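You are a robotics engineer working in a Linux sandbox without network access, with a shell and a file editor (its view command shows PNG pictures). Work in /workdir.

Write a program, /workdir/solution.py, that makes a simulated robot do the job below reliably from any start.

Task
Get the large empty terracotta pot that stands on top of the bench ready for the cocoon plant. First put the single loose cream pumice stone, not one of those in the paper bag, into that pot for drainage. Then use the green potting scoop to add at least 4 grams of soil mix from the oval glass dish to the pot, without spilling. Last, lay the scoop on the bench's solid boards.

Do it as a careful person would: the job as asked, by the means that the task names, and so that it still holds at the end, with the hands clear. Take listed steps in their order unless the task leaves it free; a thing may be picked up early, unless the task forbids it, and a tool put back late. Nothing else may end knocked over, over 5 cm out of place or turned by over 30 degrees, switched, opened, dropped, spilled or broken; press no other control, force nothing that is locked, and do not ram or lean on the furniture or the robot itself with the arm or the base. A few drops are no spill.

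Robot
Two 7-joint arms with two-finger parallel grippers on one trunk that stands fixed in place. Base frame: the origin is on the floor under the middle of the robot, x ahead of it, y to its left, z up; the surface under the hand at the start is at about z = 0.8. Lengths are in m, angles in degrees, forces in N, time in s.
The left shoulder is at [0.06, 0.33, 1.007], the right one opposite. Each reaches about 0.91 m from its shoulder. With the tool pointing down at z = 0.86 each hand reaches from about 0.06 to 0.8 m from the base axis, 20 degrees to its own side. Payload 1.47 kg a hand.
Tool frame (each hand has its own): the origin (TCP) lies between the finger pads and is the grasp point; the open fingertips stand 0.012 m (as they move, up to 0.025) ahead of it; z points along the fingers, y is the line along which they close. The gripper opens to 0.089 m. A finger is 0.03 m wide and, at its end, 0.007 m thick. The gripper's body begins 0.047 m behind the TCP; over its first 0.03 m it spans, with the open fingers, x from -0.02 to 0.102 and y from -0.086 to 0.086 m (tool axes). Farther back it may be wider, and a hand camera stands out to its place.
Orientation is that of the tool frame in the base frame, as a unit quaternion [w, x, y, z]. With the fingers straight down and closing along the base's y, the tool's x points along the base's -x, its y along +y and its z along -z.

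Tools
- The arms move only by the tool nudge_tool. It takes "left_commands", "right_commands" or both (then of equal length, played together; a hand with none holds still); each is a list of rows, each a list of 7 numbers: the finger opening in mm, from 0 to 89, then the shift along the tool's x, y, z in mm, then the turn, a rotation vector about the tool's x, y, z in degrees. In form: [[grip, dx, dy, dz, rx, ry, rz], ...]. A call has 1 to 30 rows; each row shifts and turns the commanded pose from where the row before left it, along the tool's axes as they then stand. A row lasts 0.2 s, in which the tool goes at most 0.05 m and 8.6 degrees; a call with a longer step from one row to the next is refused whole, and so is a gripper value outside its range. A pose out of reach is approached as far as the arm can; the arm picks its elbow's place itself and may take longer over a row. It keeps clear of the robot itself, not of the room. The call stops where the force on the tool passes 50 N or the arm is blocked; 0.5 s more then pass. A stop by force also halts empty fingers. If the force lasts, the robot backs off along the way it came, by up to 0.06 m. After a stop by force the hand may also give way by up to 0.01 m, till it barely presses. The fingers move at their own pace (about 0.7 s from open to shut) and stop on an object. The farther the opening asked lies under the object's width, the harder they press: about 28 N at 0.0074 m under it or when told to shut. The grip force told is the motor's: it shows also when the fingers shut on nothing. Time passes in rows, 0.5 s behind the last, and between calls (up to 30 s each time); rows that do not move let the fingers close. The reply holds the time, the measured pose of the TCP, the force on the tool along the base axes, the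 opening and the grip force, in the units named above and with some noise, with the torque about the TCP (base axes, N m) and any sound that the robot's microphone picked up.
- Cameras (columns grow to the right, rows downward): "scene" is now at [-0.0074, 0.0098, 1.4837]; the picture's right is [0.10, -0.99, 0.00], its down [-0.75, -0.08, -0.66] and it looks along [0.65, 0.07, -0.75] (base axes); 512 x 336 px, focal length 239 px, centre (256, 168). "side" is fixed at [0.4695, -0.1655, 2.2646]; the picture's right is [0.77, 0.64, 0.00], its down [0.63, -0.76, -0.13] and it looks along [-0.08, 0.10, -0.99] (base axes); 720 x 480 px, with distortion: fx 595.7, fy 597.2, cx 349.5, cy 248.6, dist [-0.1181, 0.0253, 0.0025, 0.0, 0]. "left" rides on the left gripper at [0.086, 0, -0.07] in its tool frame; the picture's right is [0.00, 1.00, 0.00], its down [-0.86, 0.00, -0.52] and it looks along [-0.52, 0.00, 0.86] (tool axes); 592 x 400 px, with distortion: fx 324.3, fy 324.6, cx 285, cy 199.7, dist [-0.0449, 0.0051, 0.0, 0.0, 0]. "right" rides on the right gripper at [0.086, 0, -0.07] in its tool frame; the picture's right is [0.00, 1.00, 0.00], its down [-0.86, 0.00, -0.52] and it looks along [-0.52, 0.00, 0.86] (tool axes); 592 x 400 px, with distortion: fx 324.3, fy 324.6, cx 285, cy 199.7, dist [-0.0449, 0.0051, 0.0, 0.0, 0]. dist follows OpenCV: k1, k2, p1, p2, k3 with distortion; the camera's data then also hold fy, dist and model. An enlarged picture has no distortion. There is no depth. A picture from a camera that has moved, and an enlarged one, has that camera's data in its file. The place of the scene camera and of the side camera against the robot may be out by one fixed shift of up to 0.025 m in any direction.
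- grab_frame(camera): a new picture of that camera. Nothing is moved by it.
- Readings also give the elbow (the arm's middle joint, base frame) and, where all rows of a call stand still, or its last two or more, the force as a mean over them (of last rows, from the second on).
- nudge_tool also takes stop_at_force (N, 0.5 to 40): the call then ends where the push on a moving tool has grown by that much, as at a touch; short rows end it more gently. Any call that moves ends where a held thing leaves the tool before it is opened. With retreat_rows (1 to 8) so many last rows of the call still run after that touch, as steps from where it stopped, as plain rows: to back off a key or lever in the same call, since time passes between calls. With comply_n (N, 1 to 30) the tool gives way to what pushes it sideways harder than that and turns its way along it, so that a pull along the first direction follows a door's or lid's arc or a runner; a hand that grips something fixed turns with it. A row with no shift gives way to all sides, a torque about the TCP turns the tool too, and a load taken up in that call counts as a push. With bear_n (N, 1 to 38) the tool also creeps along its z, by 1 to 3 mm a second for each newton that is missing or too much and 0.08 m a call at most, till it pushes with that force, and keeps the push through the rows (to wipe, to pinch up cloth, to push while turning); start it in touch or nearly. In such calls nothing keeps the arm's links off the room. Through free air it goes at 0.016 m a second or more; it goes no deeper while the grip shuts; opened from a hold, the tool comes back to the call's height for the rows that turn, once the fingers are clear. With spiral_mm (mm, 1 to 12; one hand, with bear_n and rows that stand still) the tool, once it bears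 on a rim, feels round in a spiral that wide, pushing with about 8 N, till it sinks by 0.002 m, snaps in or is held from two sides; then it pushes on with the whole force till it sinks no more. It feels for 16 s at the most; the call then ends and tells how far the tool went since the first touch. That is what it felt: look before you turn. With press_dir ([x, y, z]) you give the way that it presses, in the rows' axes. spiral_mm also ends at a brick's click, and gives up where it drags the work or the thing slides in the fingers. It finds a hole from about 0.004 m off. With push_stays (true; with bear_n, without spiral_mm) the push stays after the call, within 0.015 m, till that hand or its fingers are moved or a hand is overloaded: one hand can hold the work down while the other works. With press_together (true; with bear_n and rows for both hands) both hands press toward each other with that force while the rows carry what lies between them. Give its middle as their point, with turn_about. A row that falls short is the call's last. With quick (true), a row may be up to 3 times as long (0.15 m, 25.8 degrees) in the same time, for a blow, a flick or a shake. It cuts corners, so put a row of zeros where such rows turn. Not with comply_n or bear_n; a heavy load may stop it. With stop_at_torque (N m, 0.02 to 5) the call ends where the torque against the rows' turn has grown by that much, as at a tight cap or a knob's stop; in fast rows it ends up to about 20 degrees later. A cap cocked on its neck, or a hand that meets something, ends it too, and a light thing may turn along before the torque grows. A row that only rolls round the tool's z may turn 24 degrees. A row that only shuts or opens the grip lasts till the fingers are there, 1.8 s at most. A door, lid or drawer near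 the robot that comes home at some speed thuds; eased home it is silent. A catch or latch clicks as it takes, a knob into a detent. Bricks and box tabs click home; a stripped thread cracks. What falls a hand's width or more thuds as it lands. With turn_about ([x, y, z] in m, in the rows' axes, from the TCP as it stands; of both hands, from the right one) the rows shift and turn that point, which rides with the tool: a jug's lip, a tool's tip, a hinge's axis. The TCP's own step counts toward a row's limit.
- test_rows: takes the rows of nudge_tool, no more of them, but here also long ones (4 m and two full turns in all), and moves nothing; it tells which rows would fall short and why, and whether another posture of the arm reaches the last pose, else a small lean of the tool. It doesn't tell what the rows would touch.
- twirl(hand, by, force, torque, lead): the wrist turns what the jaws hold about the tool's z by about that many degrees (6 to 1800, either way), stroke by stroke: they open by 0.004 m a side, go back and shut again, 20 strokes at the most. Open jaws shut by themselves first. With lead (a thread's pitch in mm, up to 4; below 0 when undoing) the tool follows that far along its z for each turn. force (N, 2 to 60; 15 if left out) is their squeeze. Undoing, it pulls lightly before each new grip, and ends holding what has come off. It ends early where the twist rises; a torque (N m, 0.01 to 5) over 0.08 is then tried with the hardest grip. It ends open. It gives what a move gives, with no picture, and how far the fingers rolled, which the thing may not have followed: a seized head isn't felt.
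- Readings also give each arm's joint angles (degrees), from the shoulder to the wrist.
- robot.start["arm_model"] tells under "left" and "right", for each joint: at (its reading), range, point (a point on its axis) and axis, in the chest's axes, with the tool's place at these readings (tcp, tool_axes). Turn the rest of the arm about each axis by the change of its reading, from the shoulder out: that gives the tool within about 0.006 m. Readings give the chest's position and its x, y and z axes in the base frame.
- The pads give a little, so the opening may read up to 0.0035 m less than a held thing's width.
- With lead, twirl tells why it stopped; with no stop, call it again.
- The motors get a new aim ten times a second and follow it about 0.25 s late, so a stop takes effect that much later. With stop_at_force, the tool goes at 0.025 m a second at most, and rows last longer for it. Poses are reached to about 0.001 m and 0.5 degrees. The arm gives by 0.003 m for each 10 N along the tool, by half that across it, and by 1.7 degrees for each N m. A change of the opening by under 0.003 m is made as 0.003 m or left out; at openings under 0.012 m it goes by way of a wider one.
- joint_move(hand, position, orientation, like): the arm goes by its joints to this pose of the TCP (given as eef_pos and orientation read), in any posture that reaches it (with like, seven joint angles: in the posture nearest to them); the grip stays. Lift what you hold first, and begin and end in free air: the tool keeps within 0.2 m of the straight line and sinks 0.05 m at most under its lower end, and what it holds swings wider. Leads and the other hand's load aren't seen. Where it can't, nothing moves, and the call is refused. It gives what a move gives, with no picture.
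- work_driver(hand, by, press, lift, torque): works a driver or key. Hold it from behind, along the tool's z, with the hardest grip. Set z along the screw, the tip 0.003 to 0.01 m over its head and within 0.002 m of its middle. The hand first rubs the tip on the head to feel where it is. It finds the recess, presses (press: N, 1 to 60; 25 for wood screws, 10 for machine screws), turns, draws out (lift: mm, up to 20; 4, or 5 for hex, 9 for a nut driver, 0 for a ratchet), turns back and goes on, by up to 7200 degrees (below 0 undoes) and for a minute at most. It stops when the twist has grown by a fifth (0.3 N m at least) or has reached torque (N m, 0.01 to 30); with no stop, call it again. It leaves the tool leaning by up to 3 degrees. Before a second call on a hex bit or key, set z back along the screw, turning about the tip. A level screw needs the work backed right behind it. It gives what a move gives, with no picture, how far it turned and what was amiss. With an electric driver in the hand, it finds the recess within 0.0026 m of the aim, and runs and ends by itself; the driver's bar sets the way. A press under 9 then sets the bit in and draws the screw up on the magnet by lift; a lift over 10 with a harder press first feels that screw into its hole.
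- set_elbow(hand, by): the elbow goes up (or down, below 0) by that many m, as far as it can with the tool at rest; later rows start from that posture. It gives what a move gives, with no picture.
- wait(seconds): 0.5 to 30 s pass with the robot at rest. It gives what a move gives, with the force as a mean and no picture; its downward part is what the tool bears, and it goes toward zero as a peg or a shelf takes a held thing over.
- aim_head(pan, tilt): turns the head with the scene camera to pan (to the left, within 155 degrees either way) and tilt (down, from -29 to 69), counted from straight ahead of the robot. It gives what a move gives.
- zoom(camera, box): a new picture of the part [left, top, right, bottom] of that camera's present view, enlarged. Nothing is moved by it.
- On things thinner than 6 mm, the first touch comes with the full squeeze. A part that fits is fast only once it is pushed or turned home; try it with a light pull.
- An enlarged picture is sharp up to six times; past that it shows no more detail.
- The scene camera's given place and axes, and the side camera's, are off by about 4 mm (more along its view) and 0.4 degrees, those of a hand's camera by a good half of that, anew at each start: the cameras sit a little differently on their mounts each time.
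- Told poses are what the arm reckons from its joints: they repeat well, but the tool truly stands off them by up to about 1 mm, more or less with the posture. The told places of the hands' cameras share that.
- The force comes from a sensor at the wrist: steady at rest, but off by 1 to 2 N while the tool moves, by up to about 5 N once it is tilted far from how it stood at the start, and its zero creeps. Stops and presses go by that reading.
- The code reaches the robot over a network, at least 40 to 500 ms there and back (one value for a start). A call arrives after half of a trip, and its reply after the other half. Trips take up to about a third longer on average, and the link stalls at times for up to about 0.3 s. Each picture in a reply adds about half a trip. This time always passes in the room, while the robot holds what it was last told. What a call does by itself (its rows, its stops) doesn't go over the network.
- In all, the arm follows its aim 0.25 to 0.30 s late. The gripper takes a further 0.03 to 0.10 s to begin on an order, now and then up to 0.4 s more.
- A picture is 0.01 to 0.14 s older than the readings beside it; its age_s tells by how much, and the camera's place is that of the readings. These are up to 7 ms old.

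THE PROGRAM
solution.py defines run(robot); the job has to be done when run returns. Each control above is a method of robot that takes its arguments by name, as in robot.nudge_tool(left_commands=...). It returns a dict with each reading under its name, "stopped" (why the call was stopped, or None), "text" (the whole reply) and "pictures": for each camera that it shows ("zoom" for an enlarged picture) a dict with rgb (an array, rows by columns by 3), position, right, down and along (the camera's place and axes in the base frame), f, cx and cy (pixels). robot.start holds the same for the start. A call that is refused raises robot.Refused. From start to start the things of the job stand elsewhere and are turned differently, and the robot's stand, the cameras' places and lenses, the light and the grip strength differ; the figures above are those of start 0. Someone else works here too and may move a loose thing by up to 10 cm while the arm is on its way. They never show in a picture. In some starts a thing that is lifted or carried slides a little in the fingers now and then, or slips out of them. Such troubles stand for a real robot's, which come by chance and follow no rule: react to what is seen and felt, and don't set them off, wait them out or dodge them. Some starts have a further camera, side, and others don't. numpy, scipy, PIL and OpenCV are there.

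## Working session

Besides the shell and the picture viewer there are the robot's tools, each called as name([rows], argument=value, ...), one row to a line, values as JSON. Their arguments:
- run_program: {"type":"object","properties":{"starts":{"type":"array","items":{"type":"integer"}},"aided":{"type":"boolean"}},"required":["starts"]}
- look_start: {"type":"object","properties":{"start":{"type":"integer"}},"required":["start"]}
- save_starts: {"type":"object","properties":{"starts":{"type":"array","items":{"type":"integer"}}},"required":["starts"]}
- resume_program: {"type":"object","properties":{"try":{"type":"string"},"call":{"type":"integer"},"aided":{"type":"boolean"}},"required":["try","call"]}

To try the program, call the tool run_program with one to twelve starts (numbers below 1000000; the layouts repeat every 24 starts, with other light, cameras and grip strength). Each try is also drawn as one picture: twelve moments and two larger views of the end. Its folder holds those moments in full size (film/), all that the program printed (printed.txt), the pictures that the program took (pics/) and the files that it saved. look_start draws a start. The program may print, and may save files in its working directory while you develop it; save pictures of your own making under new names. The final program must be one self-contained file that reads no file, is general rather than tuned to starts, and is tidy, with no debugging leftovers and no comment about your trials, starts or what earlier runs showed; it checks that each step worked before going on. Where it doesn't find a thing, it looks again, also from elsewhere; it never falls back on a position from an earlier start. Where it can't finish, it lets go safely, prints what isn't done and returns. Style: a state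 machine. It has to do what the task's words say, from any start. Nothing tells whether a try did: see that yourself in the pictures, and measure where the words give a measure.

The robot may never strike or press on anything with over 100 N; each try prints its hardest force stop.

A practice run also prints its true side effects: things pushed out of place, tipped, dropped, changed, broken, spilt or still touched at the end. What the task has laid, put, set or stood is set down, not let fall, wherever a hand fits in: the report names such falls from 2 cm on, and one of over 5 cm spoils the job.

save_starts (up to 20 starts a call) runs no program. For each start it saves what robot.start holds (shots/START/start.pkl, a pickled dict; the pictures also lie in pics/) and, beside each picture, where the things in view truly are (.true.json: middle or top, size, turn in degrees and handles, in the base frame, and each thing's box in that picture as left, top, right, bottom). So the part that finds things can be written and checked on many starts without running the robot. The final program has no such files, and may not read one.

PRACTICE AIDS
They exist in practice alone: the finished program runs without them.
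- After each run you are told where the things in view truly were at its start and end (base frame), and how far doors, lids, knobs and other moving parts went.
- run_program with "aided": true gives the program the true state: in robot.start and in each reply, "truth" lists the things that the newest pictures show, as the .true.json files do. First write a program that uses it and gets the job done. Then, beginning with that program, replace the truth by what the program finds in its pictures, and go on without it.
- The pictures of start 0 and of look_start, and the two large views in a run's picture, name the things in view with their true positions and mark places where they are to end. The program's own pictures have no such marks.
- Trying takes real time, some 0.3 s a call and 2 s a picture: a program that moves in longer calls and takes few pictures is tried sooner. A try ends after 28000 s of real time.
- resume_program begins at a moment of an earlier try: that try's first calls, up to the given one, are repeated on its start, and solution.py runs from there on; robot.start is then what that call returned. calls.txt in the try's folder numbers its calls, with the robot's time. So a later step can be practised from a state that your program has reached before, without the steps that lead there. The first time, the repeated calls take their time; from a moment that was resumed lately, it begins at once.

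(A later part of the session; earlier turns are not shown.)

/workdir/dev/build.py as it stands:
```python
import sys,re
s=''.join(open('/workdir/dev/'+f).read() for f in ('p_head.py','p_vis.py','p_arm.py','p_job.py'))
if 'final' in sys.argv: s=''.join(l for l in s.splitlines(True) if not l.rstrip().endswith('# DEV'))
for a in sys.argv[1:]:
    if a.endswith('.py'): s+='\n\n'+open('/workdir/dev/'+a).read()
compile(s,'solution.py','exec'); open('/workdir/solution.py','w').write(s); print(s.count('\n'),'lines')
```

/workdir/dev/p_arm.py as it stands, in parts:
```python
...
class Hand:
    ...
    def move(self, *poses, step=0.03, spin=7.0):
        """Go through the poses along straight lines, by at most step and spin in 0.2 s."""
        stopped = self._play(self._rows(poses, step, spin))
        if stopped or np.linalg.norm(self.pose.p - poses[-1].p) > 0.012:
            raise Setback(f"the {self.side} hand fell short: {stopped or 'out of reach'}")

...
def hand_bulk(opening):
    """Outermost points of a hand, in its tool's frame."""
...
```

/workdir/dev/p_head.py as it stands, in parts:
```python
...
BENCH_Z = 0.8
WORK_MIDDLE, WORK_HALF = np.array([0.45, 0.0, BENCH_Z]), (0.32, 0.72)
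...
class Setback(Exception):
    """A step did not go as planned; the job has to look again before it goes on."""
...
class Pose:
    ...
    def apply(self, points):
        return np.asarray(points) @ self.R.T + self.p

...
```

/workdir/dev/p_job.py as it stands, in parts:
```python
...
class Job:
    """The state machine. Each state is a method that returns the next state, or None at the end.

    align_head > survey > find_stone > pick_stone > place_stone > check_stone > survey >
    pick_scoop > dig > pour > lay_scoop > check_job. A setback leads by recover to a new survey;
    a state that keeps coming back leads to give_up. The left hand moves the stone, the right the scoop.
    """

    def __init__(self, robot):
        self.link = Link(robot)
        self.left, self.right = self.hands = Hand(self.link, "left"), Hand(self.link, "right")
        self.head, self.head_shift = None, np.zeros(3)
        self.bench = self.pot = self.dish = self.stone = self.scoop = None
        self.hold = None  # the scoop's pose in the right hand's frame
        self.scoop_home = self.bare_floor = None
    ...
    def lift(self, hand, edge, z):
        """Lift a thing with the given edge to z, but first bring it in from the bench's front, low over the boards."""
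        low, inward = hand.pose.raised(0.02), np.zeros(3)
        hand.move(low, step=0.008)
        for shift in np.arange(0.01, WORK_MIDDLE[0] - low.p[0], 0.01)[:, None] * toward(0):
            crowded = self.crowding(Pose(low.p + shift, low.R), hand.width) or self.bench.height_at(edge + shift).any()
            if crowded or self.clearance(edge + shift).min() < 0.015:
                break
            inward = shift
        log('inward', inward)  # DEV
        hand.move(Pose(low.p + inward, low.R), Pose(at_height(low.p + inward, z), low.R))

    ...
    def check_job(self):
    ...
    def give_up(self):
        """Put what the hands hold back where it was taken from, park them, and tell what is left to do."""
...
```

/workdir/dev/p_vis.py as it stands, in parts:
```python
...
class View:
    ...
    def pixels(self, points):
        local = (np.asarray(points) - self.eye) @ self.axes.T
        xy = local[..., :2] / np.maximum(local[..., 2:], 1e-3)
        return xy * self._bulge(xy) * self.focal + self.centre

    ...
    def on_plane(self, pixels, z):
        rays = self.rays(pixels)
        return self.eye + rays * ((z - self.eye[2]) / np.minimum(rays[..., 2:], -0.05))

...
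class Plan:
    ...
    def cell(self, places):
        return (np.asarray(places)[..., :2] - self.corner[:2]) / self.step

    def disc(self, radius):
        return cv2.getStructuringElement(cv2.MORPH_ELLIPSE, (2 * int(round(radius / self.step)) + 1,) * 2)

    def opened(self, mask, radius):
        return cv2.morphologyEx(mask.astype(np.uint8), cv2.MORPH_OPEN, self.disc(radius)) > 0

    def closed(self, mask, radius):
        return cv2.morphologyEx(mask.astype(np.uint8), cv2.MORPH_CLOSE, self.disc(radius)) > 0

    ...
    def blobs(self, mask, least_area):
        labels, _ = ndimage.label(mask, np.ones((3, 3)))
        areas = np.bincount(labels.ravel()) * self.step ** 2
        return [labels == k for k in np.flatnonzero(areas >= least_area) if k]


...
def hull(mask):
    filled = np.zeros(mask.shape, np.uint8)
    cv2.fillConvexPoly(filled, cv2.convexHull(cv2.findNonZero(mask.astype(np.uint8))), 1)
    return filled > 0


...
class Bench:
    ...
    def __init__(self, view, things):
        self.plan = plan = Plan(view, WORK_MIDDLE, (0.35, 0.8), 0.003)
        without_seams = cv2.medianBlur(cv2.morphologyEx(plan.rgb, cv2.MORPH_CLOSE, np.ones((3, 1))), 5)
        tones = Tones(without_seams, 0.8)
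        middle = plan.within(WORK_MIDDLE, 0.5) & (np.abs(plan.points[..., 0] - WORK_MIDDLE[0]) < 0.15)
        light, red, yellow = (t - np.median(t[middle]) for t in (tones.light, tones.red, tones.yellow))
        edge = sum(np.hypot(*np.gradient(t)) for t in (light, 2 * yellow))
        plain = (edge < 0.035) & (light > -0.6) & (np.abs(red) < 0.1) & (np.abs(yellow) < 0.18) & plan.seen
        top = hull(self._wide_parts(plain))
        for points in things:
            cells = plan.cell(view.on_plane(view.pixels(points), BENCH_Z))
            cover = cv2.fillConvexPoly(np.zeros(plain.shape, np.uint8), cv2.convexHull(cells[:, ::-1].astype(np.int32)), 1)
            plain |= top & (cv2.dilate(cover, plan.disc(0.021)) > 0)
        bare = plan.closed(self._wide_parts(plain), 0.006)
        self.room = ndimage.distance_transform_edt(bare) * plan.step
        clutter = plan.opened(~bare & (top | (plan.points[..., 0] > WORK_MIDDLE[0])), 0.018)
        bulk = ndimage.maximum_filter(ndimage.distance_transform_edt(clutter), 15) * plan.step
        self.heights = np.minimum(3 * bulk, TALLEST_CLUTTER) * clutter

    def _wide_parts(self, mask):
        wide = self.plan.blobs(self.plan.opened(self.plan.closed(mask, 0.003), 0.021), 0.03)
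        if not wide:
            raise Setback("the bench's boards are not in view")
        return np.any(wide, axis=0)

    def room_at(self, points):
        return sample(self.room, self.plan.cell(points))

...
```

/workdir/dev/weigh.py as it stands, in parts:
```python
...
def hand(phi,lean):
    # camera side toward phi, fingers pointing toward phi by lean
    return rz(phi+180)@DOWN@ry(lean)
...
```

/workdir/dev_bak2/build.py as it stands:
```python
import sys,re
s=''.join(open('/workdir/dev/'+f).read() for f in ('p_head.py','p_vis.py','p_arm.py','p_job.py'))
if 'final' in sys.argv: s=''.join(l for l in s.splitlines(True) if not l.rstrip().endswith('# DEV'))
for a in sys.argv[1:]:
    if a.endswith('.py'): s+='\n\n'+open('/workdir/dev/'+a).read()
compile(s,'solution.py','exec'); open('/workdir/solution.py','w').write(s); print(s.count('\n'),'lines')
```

View /tmp/q/m.png

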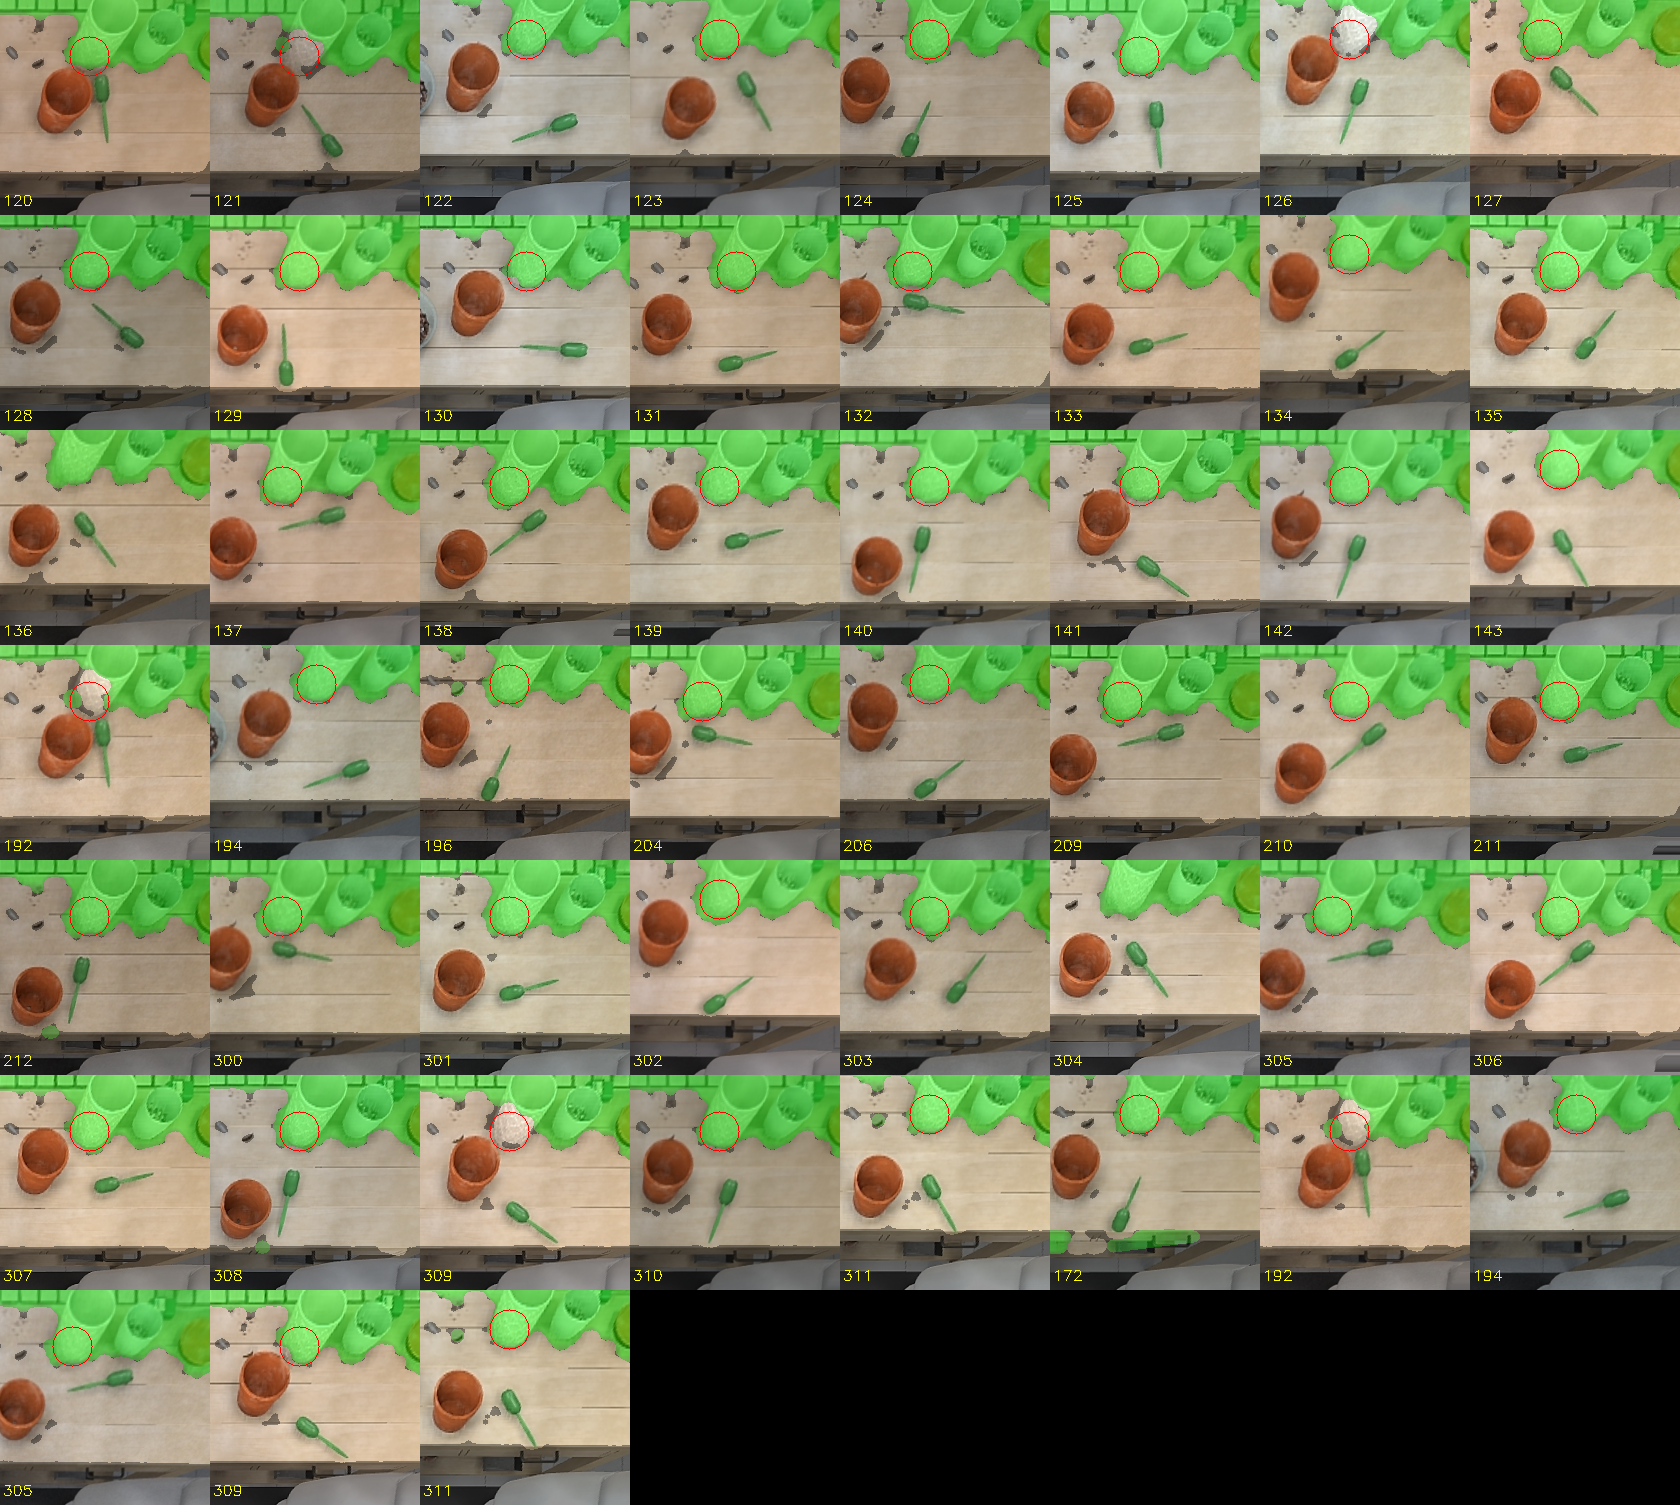

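```bash
cd /workdir/dev; cp -r /workdir/dev /workdir/dev_bak3; python - <<'E'
s=open('p_vis.py').read()
old=s[s.index("        top = hull(self._wide_parts(plain))\n"):s.index("        self.room = ndimage")]
new='''        wide = plan.blobs(plan.opened(plan.closed(plain, 0.003), 0.021), 0.03)
        if not wide:
            raise Setback("the bench's boards are not in view")
        bare = np.any(wide, axis=0)
        top = hull(bare)
        for points in things:
            corners = cv2.convexHull(plan.cell(view.on_plane(view.pixels(points), BENCH_Z))[:, ::-1].astype(np.int32))
            cover = cv2.fillConvexPoly(np.zeros(bare.shape, np.uint8), corners, 1)
            bare |= top & (cv2.dilate(cover, plan.disc(0.021)) > 0)
        bare = plan.closed(bare, 0.009)
'''
s=s.replace(old,new)
old=s[s.index("    def _wide_parts"):s.index("    def room_at")]
s=s.replace(old,'')
open('p_vis.py','w').write(s)
E
python build.py; python q3.py | awk '{printf "%s | ", $0; if (NR%2==0) print ""}'
```

```text
1235 lines
120 0 bare 0.11 maxroom 0.012 tall 0.91 scoop room 0.021 | 121 1 bare 0.17 maxroom 0.023 tall 0.85 scoop room 0.012 | 
122 2 bare 0.01 maxroom 0.005 tall 0.99 scoop room 0.023 | 123 3 bare 0.00 maxroom 0.000 tall 1.00 scoop room 0.064 | 
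124 4 bare 0.00 maxroom 0.000 tall 1.00 scoop room 0.000 | 125 5 bare 0.00 maxroom 0.000 tall 1.00 scoop room 0.016 | 
126 6 bare 0.14 maxroom 0.021 tall 0.87 scoop room 0.024 | 127 7 bare 0.00 maxroom 0.000 tall 1.00 scoop room 0.018 | 
128 8 bare 0.00 maxroom 0.001 tall 1.00 scoop room 0.053 | 129 9 bare 0.00 maxroom 0.000 tall 1.00 scoop room 0.003 | 
130 10 bare 0.01 maxroom 0.003 tall 1.00 scoop room 0.080 | 131 11 bare 0.00 maxroom 0.001 tall 1.00 scoop room 0.014 | 
132 12 bare 0.02 maxroom 0.004 tall 0.99 scoop room 0.010 | 133 13 bare 0.00 maxroom 0.000 tall 1.00 scoop room 0.012 | 
134 14 bare 0.01 maxroom 0.003 tall 0.99 scoop room 0.011 | 135 15 bare 0.00 maxroom 0.000 tall 1.00 scoop room 0.064 | 
136 16  scoop room 0.012 | 137 17 bare 0.00 maxroom 0.001 tall 1.00 scoop room 0.022 | 
138 18 bare 0.00 maxroom 0.000 tall 1.00 scoop room 0.022 | 139 19 bare 0.00 maxroom 0.000 tall 1.00 scoop room 0.076 | 
140 20 bare 0.01 maxroom 0.004 tall 1.00 scoop room 0.020 | 141 21 bare 0.08 maxroom 0.008 tall 0.94 scoop room 0.008 | 
142 22 bare 0.00 maxroom 0.000 tall 1.00 scoop room 0.011 | 143 23 bare 0.00 maxroom 0.000 tall 1.00 scoop room 0.000 | 
192 0 bare 0.11 maxroom 0.011 tall 0.92 scoop room 0.028 | 194 2 bare 0.00 maxroom 0.000 tall 1.00 scoop room 0.024 | 
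196 4 bare 0.00 maxroom 0.000 tall 1.00 scoop room 0.000 | 204 12 bare 0.00 maxroom 0.000 tall 1.00 scoop room 0.009 | 
206 14 bare 0.01 maxroom 0.004 tall 0.99 scoop room 0.000 | 209 17 bare 0.00 maxroom 0.000 tall 1.00 scoop room 0.032 | 
210 18 bare 0.02 maxroom 0.004 tall 0.99 scoop room 0.027 | 211 19 bare 0.00 maxroom 0.000 tall 1.00 scoop room 0.077 | 
212 20 bare 0.00 maxroom 0.000 tall 1.00 scoop room 0.020 | 300 12 bare 0.01 maxroom 0.001 tall 1.00 scoop room 0.011 | 
301 13 bare 0.00 maxroom 0.000 tall 1.00 scoop room 0.013 | 302 14 bare 0.00 maxroom 0.000 tall 1.00 scoop room 0.000 | 
303 15 bare 0.02 maxroom 0.006 tall 0.99 scoop room 0.059 | 304 16  scoop room 0.011 | 
305 17 bare 0.00 maxroom 0.001 tall 1.00 scoop room 0.032 | 306 18 bare 0.00 maxroom 0.000 tall 1.00 scoop room 0.023 | 
307 19 bare 0.00 maxroom 0.000 tall 1.00 scoop room 0.077 | 308 20 bare 0.01 maxroom 0.002 tall 1.00 scoop room 0.019 | 
309 21 bare 0.04 maxroom 0.006 tall 0.97 scoop room 0.012 | 310 22 bare 0.01 maxroom 0.001 tall 1.00 scoop room 0.016 | 
311 23 bare 0.00 maxroom 0.000 tall 1.00 scoop room 0.000 | 172 4 bare 0.00 maxroom 0.000 tall 1.00 scoop room 0.013 | 
192 0 bare 0.12 maxroom 0.011 tall 0.90 scoop room 0.023 | 194 2 bare 0.01 maxroom 0.003 tall 0.99 scoop room 0.023 | 
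305 17 bare 0.00 maxroom 0.000 tall 1.00 scoop room 0.032 | 309 21 bare 0.05 maxroom 0.008 tall 0.97 scoop room 0.007 | 
311 23 bare 0.00 maxroom 0.000 tall 1.00 scoop room 0.000 | 
```

View /tmp/q/m.png

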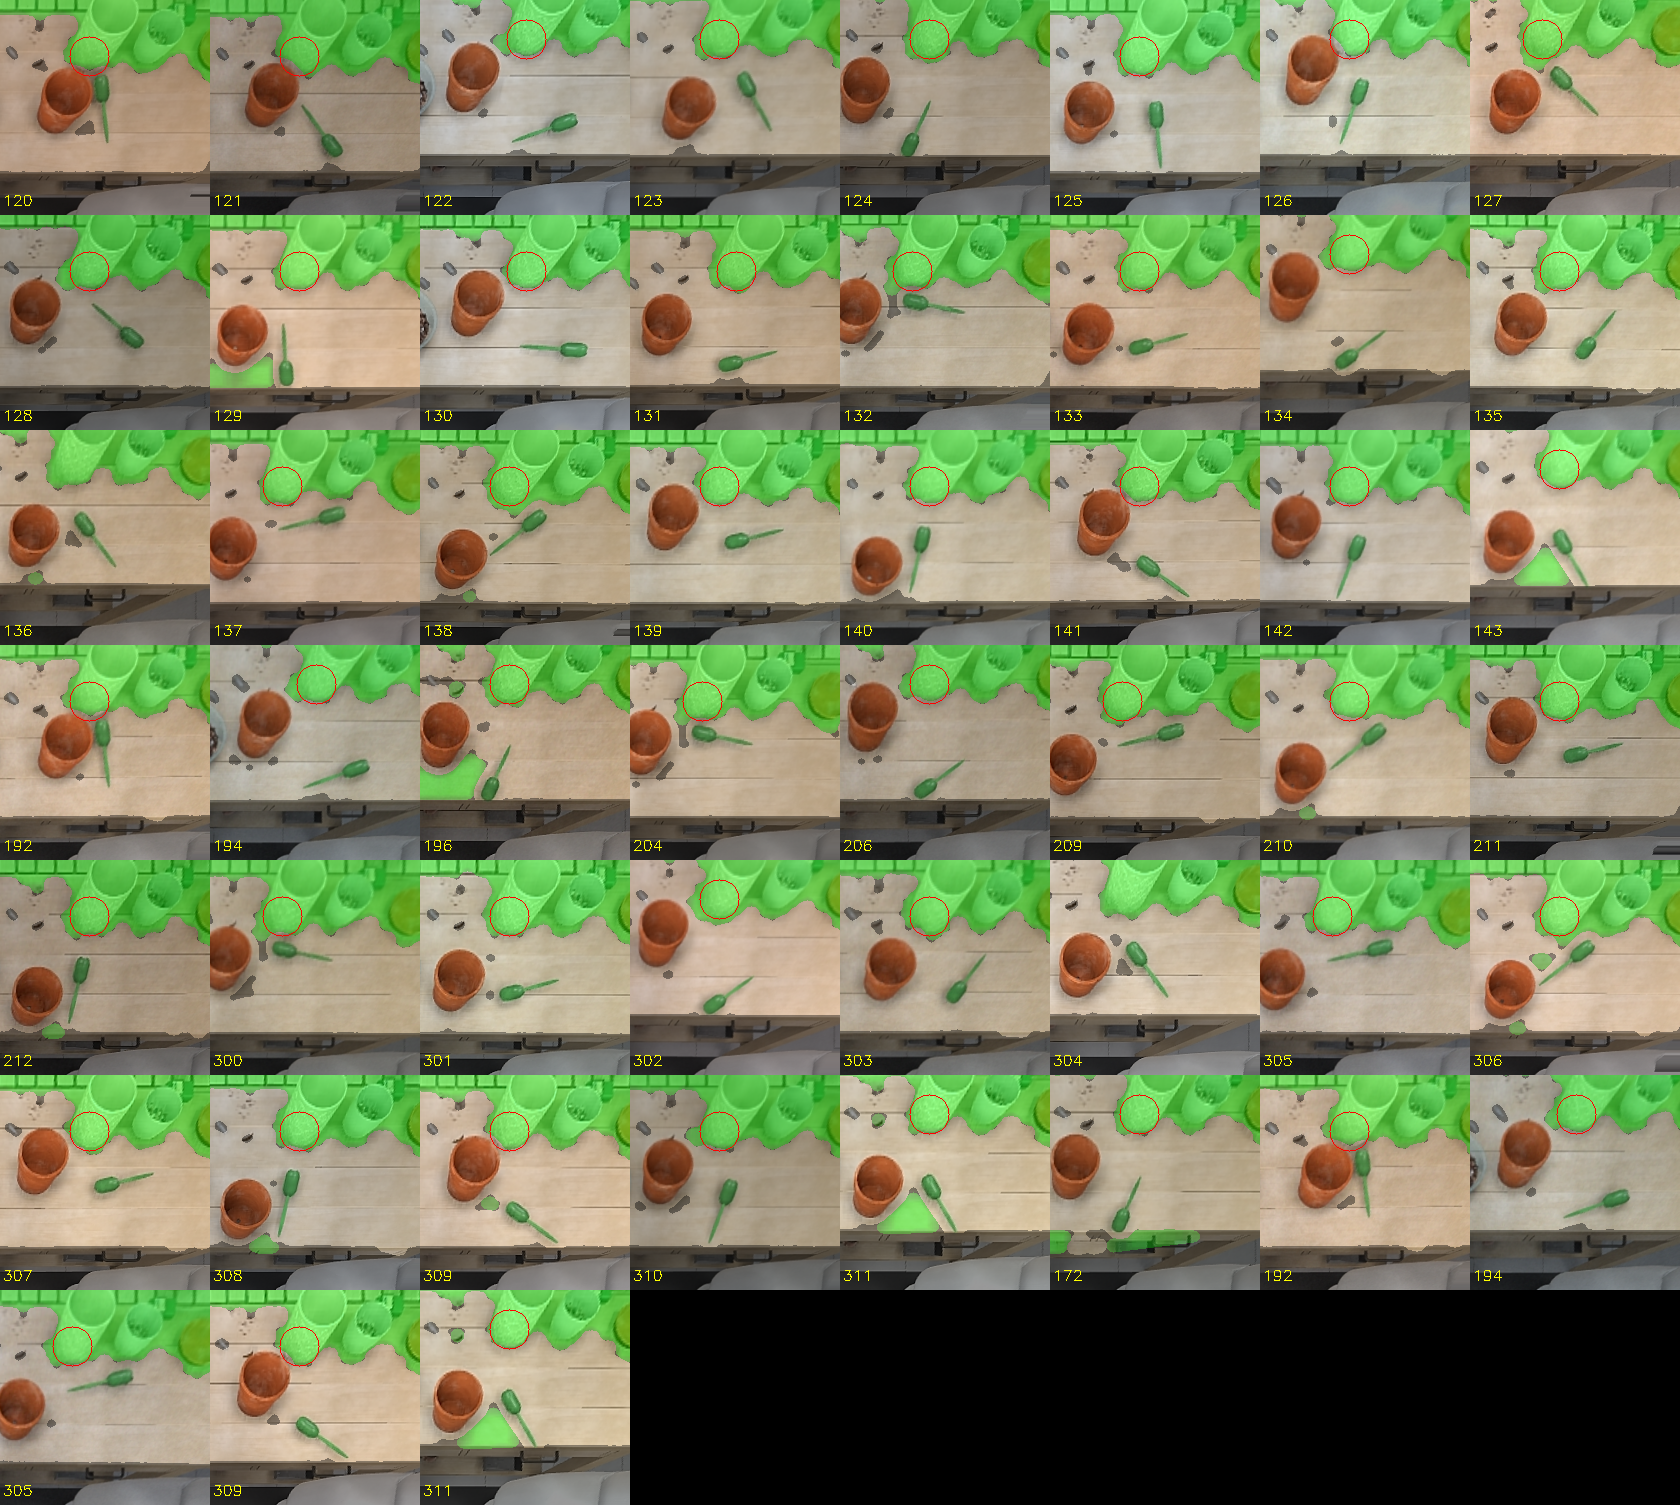

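```bash
cd /workdir/dev; cp ../dev_bak3/p_vis.py p_vis.py; python - <<'E'
s=open('p_vis.py').read()
old=s[s.index("        top = hull(self._wide_parts(plain))\n"):s.index("        bulk = ndimage.maximum_filter")]
new='''        boards, covered = self._wide_parts(plain), np.zeros(plain.shape, np.uint8)
        for points in things:
            cells = plan.cell(view.on_plane(view.pixels(points), BENCH_Z))
            cv2.fillConvexPoly(covered, cv2.convexHull(cells[:, ::-1].astype(np.int32)), 1)
        top, far = hull(boards), plan.points[..., 0] > WORK_MIDDLE[0]
        covered = top & (cv2.dilate(covered, plan.disc(0.021)) > 0)
        between = self._wide_parts(plain | covered) & ~far  # farther off, the things may hide the foot of clutter
        bare = plan.closed(boards | covered | between, 0.006)
        self.room = ndimage.distance_transform_edt(bare) * plan.step
        clutter = plan.opened(~bare & (top | far), 0.018)
'''
s=s.replace(old,new)
open('p_vis.py','w').write(s)
s=open('p_job.py').read()
old="np.arange(0.01, WORK_MIDDLE[0] - low.p[0], 0.01)"
new="np.arange(0.01, room, 0.01)"
s=s.replace(old,new)
s=s.replace('''        hand.move(low, step=0.008)
        for shift''','''        hand.move(low, step=0.008)
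        room = WORK_MIDDLE[0] + 0.05 - np.r_[edge, low.apply(hand_bulk(hand.width))][:, 0].max()
        for shift''')
open('p_job.py','w').write(s)
E
python build.py; python q3.py | awk '{if ($4>0.05) print}'
```

```text
1240 lines
120 0 bare 0.11 maxroom 0.012 tall 0.91 scoop room 0.031
121 1 bare 0.17 maxroom 0.023 tall 0.85 scoop room 0.012
126 6 bare 0.14 maxroom 0.021 tall 0.87 scoop room 0.036
136 16  scoop room 0.019
141 21 bare 0.07 maxroom 0.008 tall 0.94 scoop room 0.008
192 0 bare 0.11 maxroom 0.011 tall 0.92 scoop room 0.028
304 16  scoop room 0.013
192 0 bare 0.12 maxroom 0.011 tall 0.90 scoop room 0.029
```

View /tmp/q/m.png

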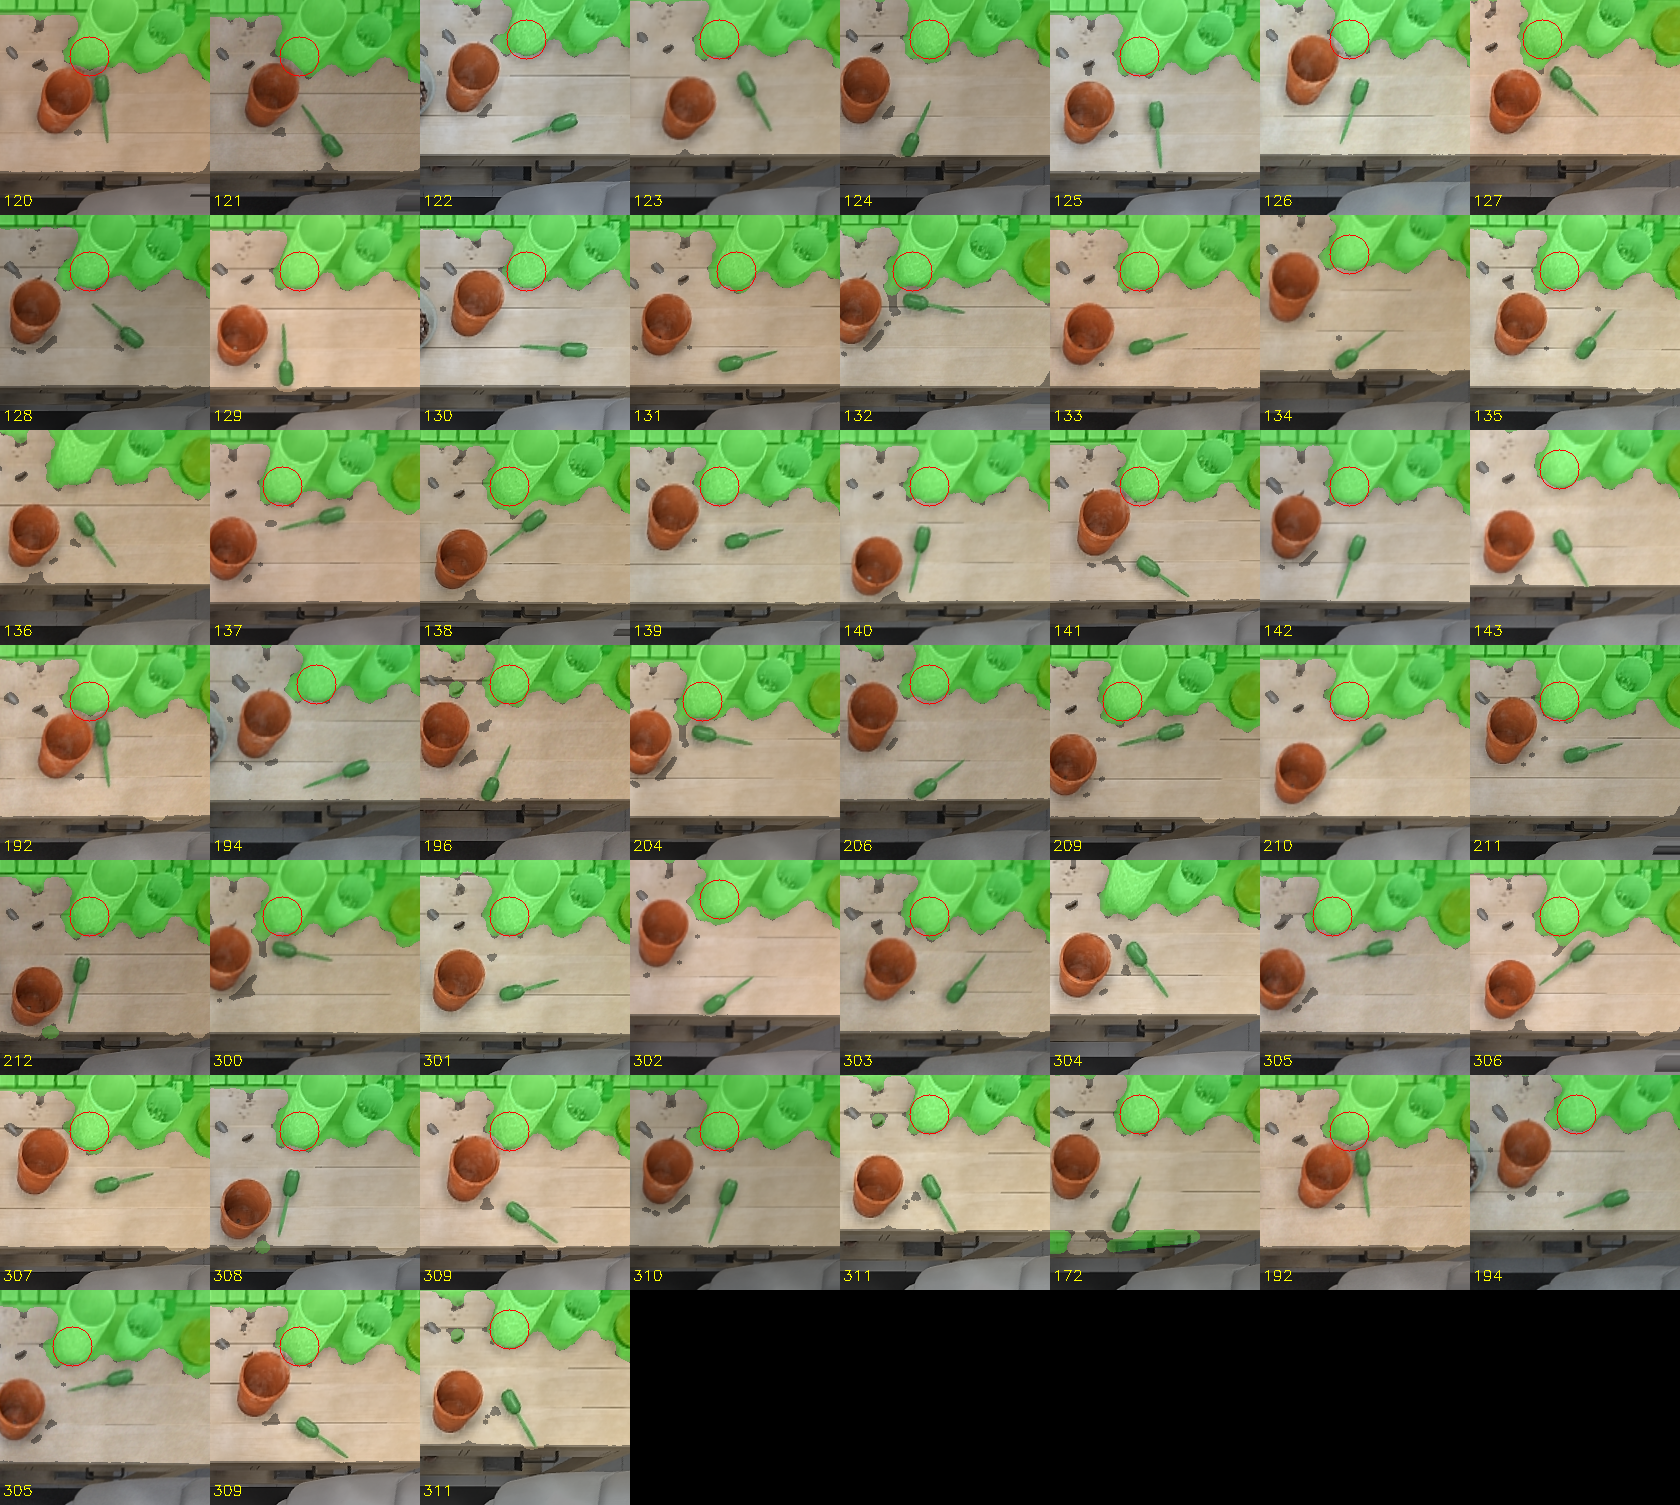

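```bash
cd /workdir/dev; python - <<'E'
s=open('p_job.py').read()
s=s.replace('''        room = WORK_MIDDLE[0] + 0.05 - np.r_[edge, low.apply(hand_bulk(hand.width))][:, 0].max()
''','''        room = WORK_MIDDLE[0] + 0.04 - edge[:, 0].max()
''')
s=s.replace('''    pick_scoop > dig > pour > lay_scoop > check_job. A setback leads by recover to a new survey;
    a state that keeps coming back leads to give_up. The left hand moves the stone, the right the scoop.
''','''    pick_scoop (or fetch_scoop) > dig > pour > lay_scoop > check_job. A setback leads by recover to a
    new survey; a state that keeps coming back leads to give_up. The left hand moves the stone, the
    right one the scoop.
''')
open('p_job.py','w').write(s)
E
python build.py; cat build.py
```

```text
1241 lines
import sys,re
s=''.join(open('/workdir/dev/'+f).read() for f in ('p_head.py','p_vis.py','p_arm.py','p_job.py'))
if 'final' in sys.argv: s=''.join(l for l in s.splitlines(True) if not l.rstrip().endswith('# DEV'))
for a in sys.argv[1:]:
    if a.endswith('.py'): s+='\n\n'+open('/workdir/dev/'+a).read()
compile(s,'solution.py','exec'); open('/workdir/solution.py','w').write(s); print(s.count('\n'),'lines')
```

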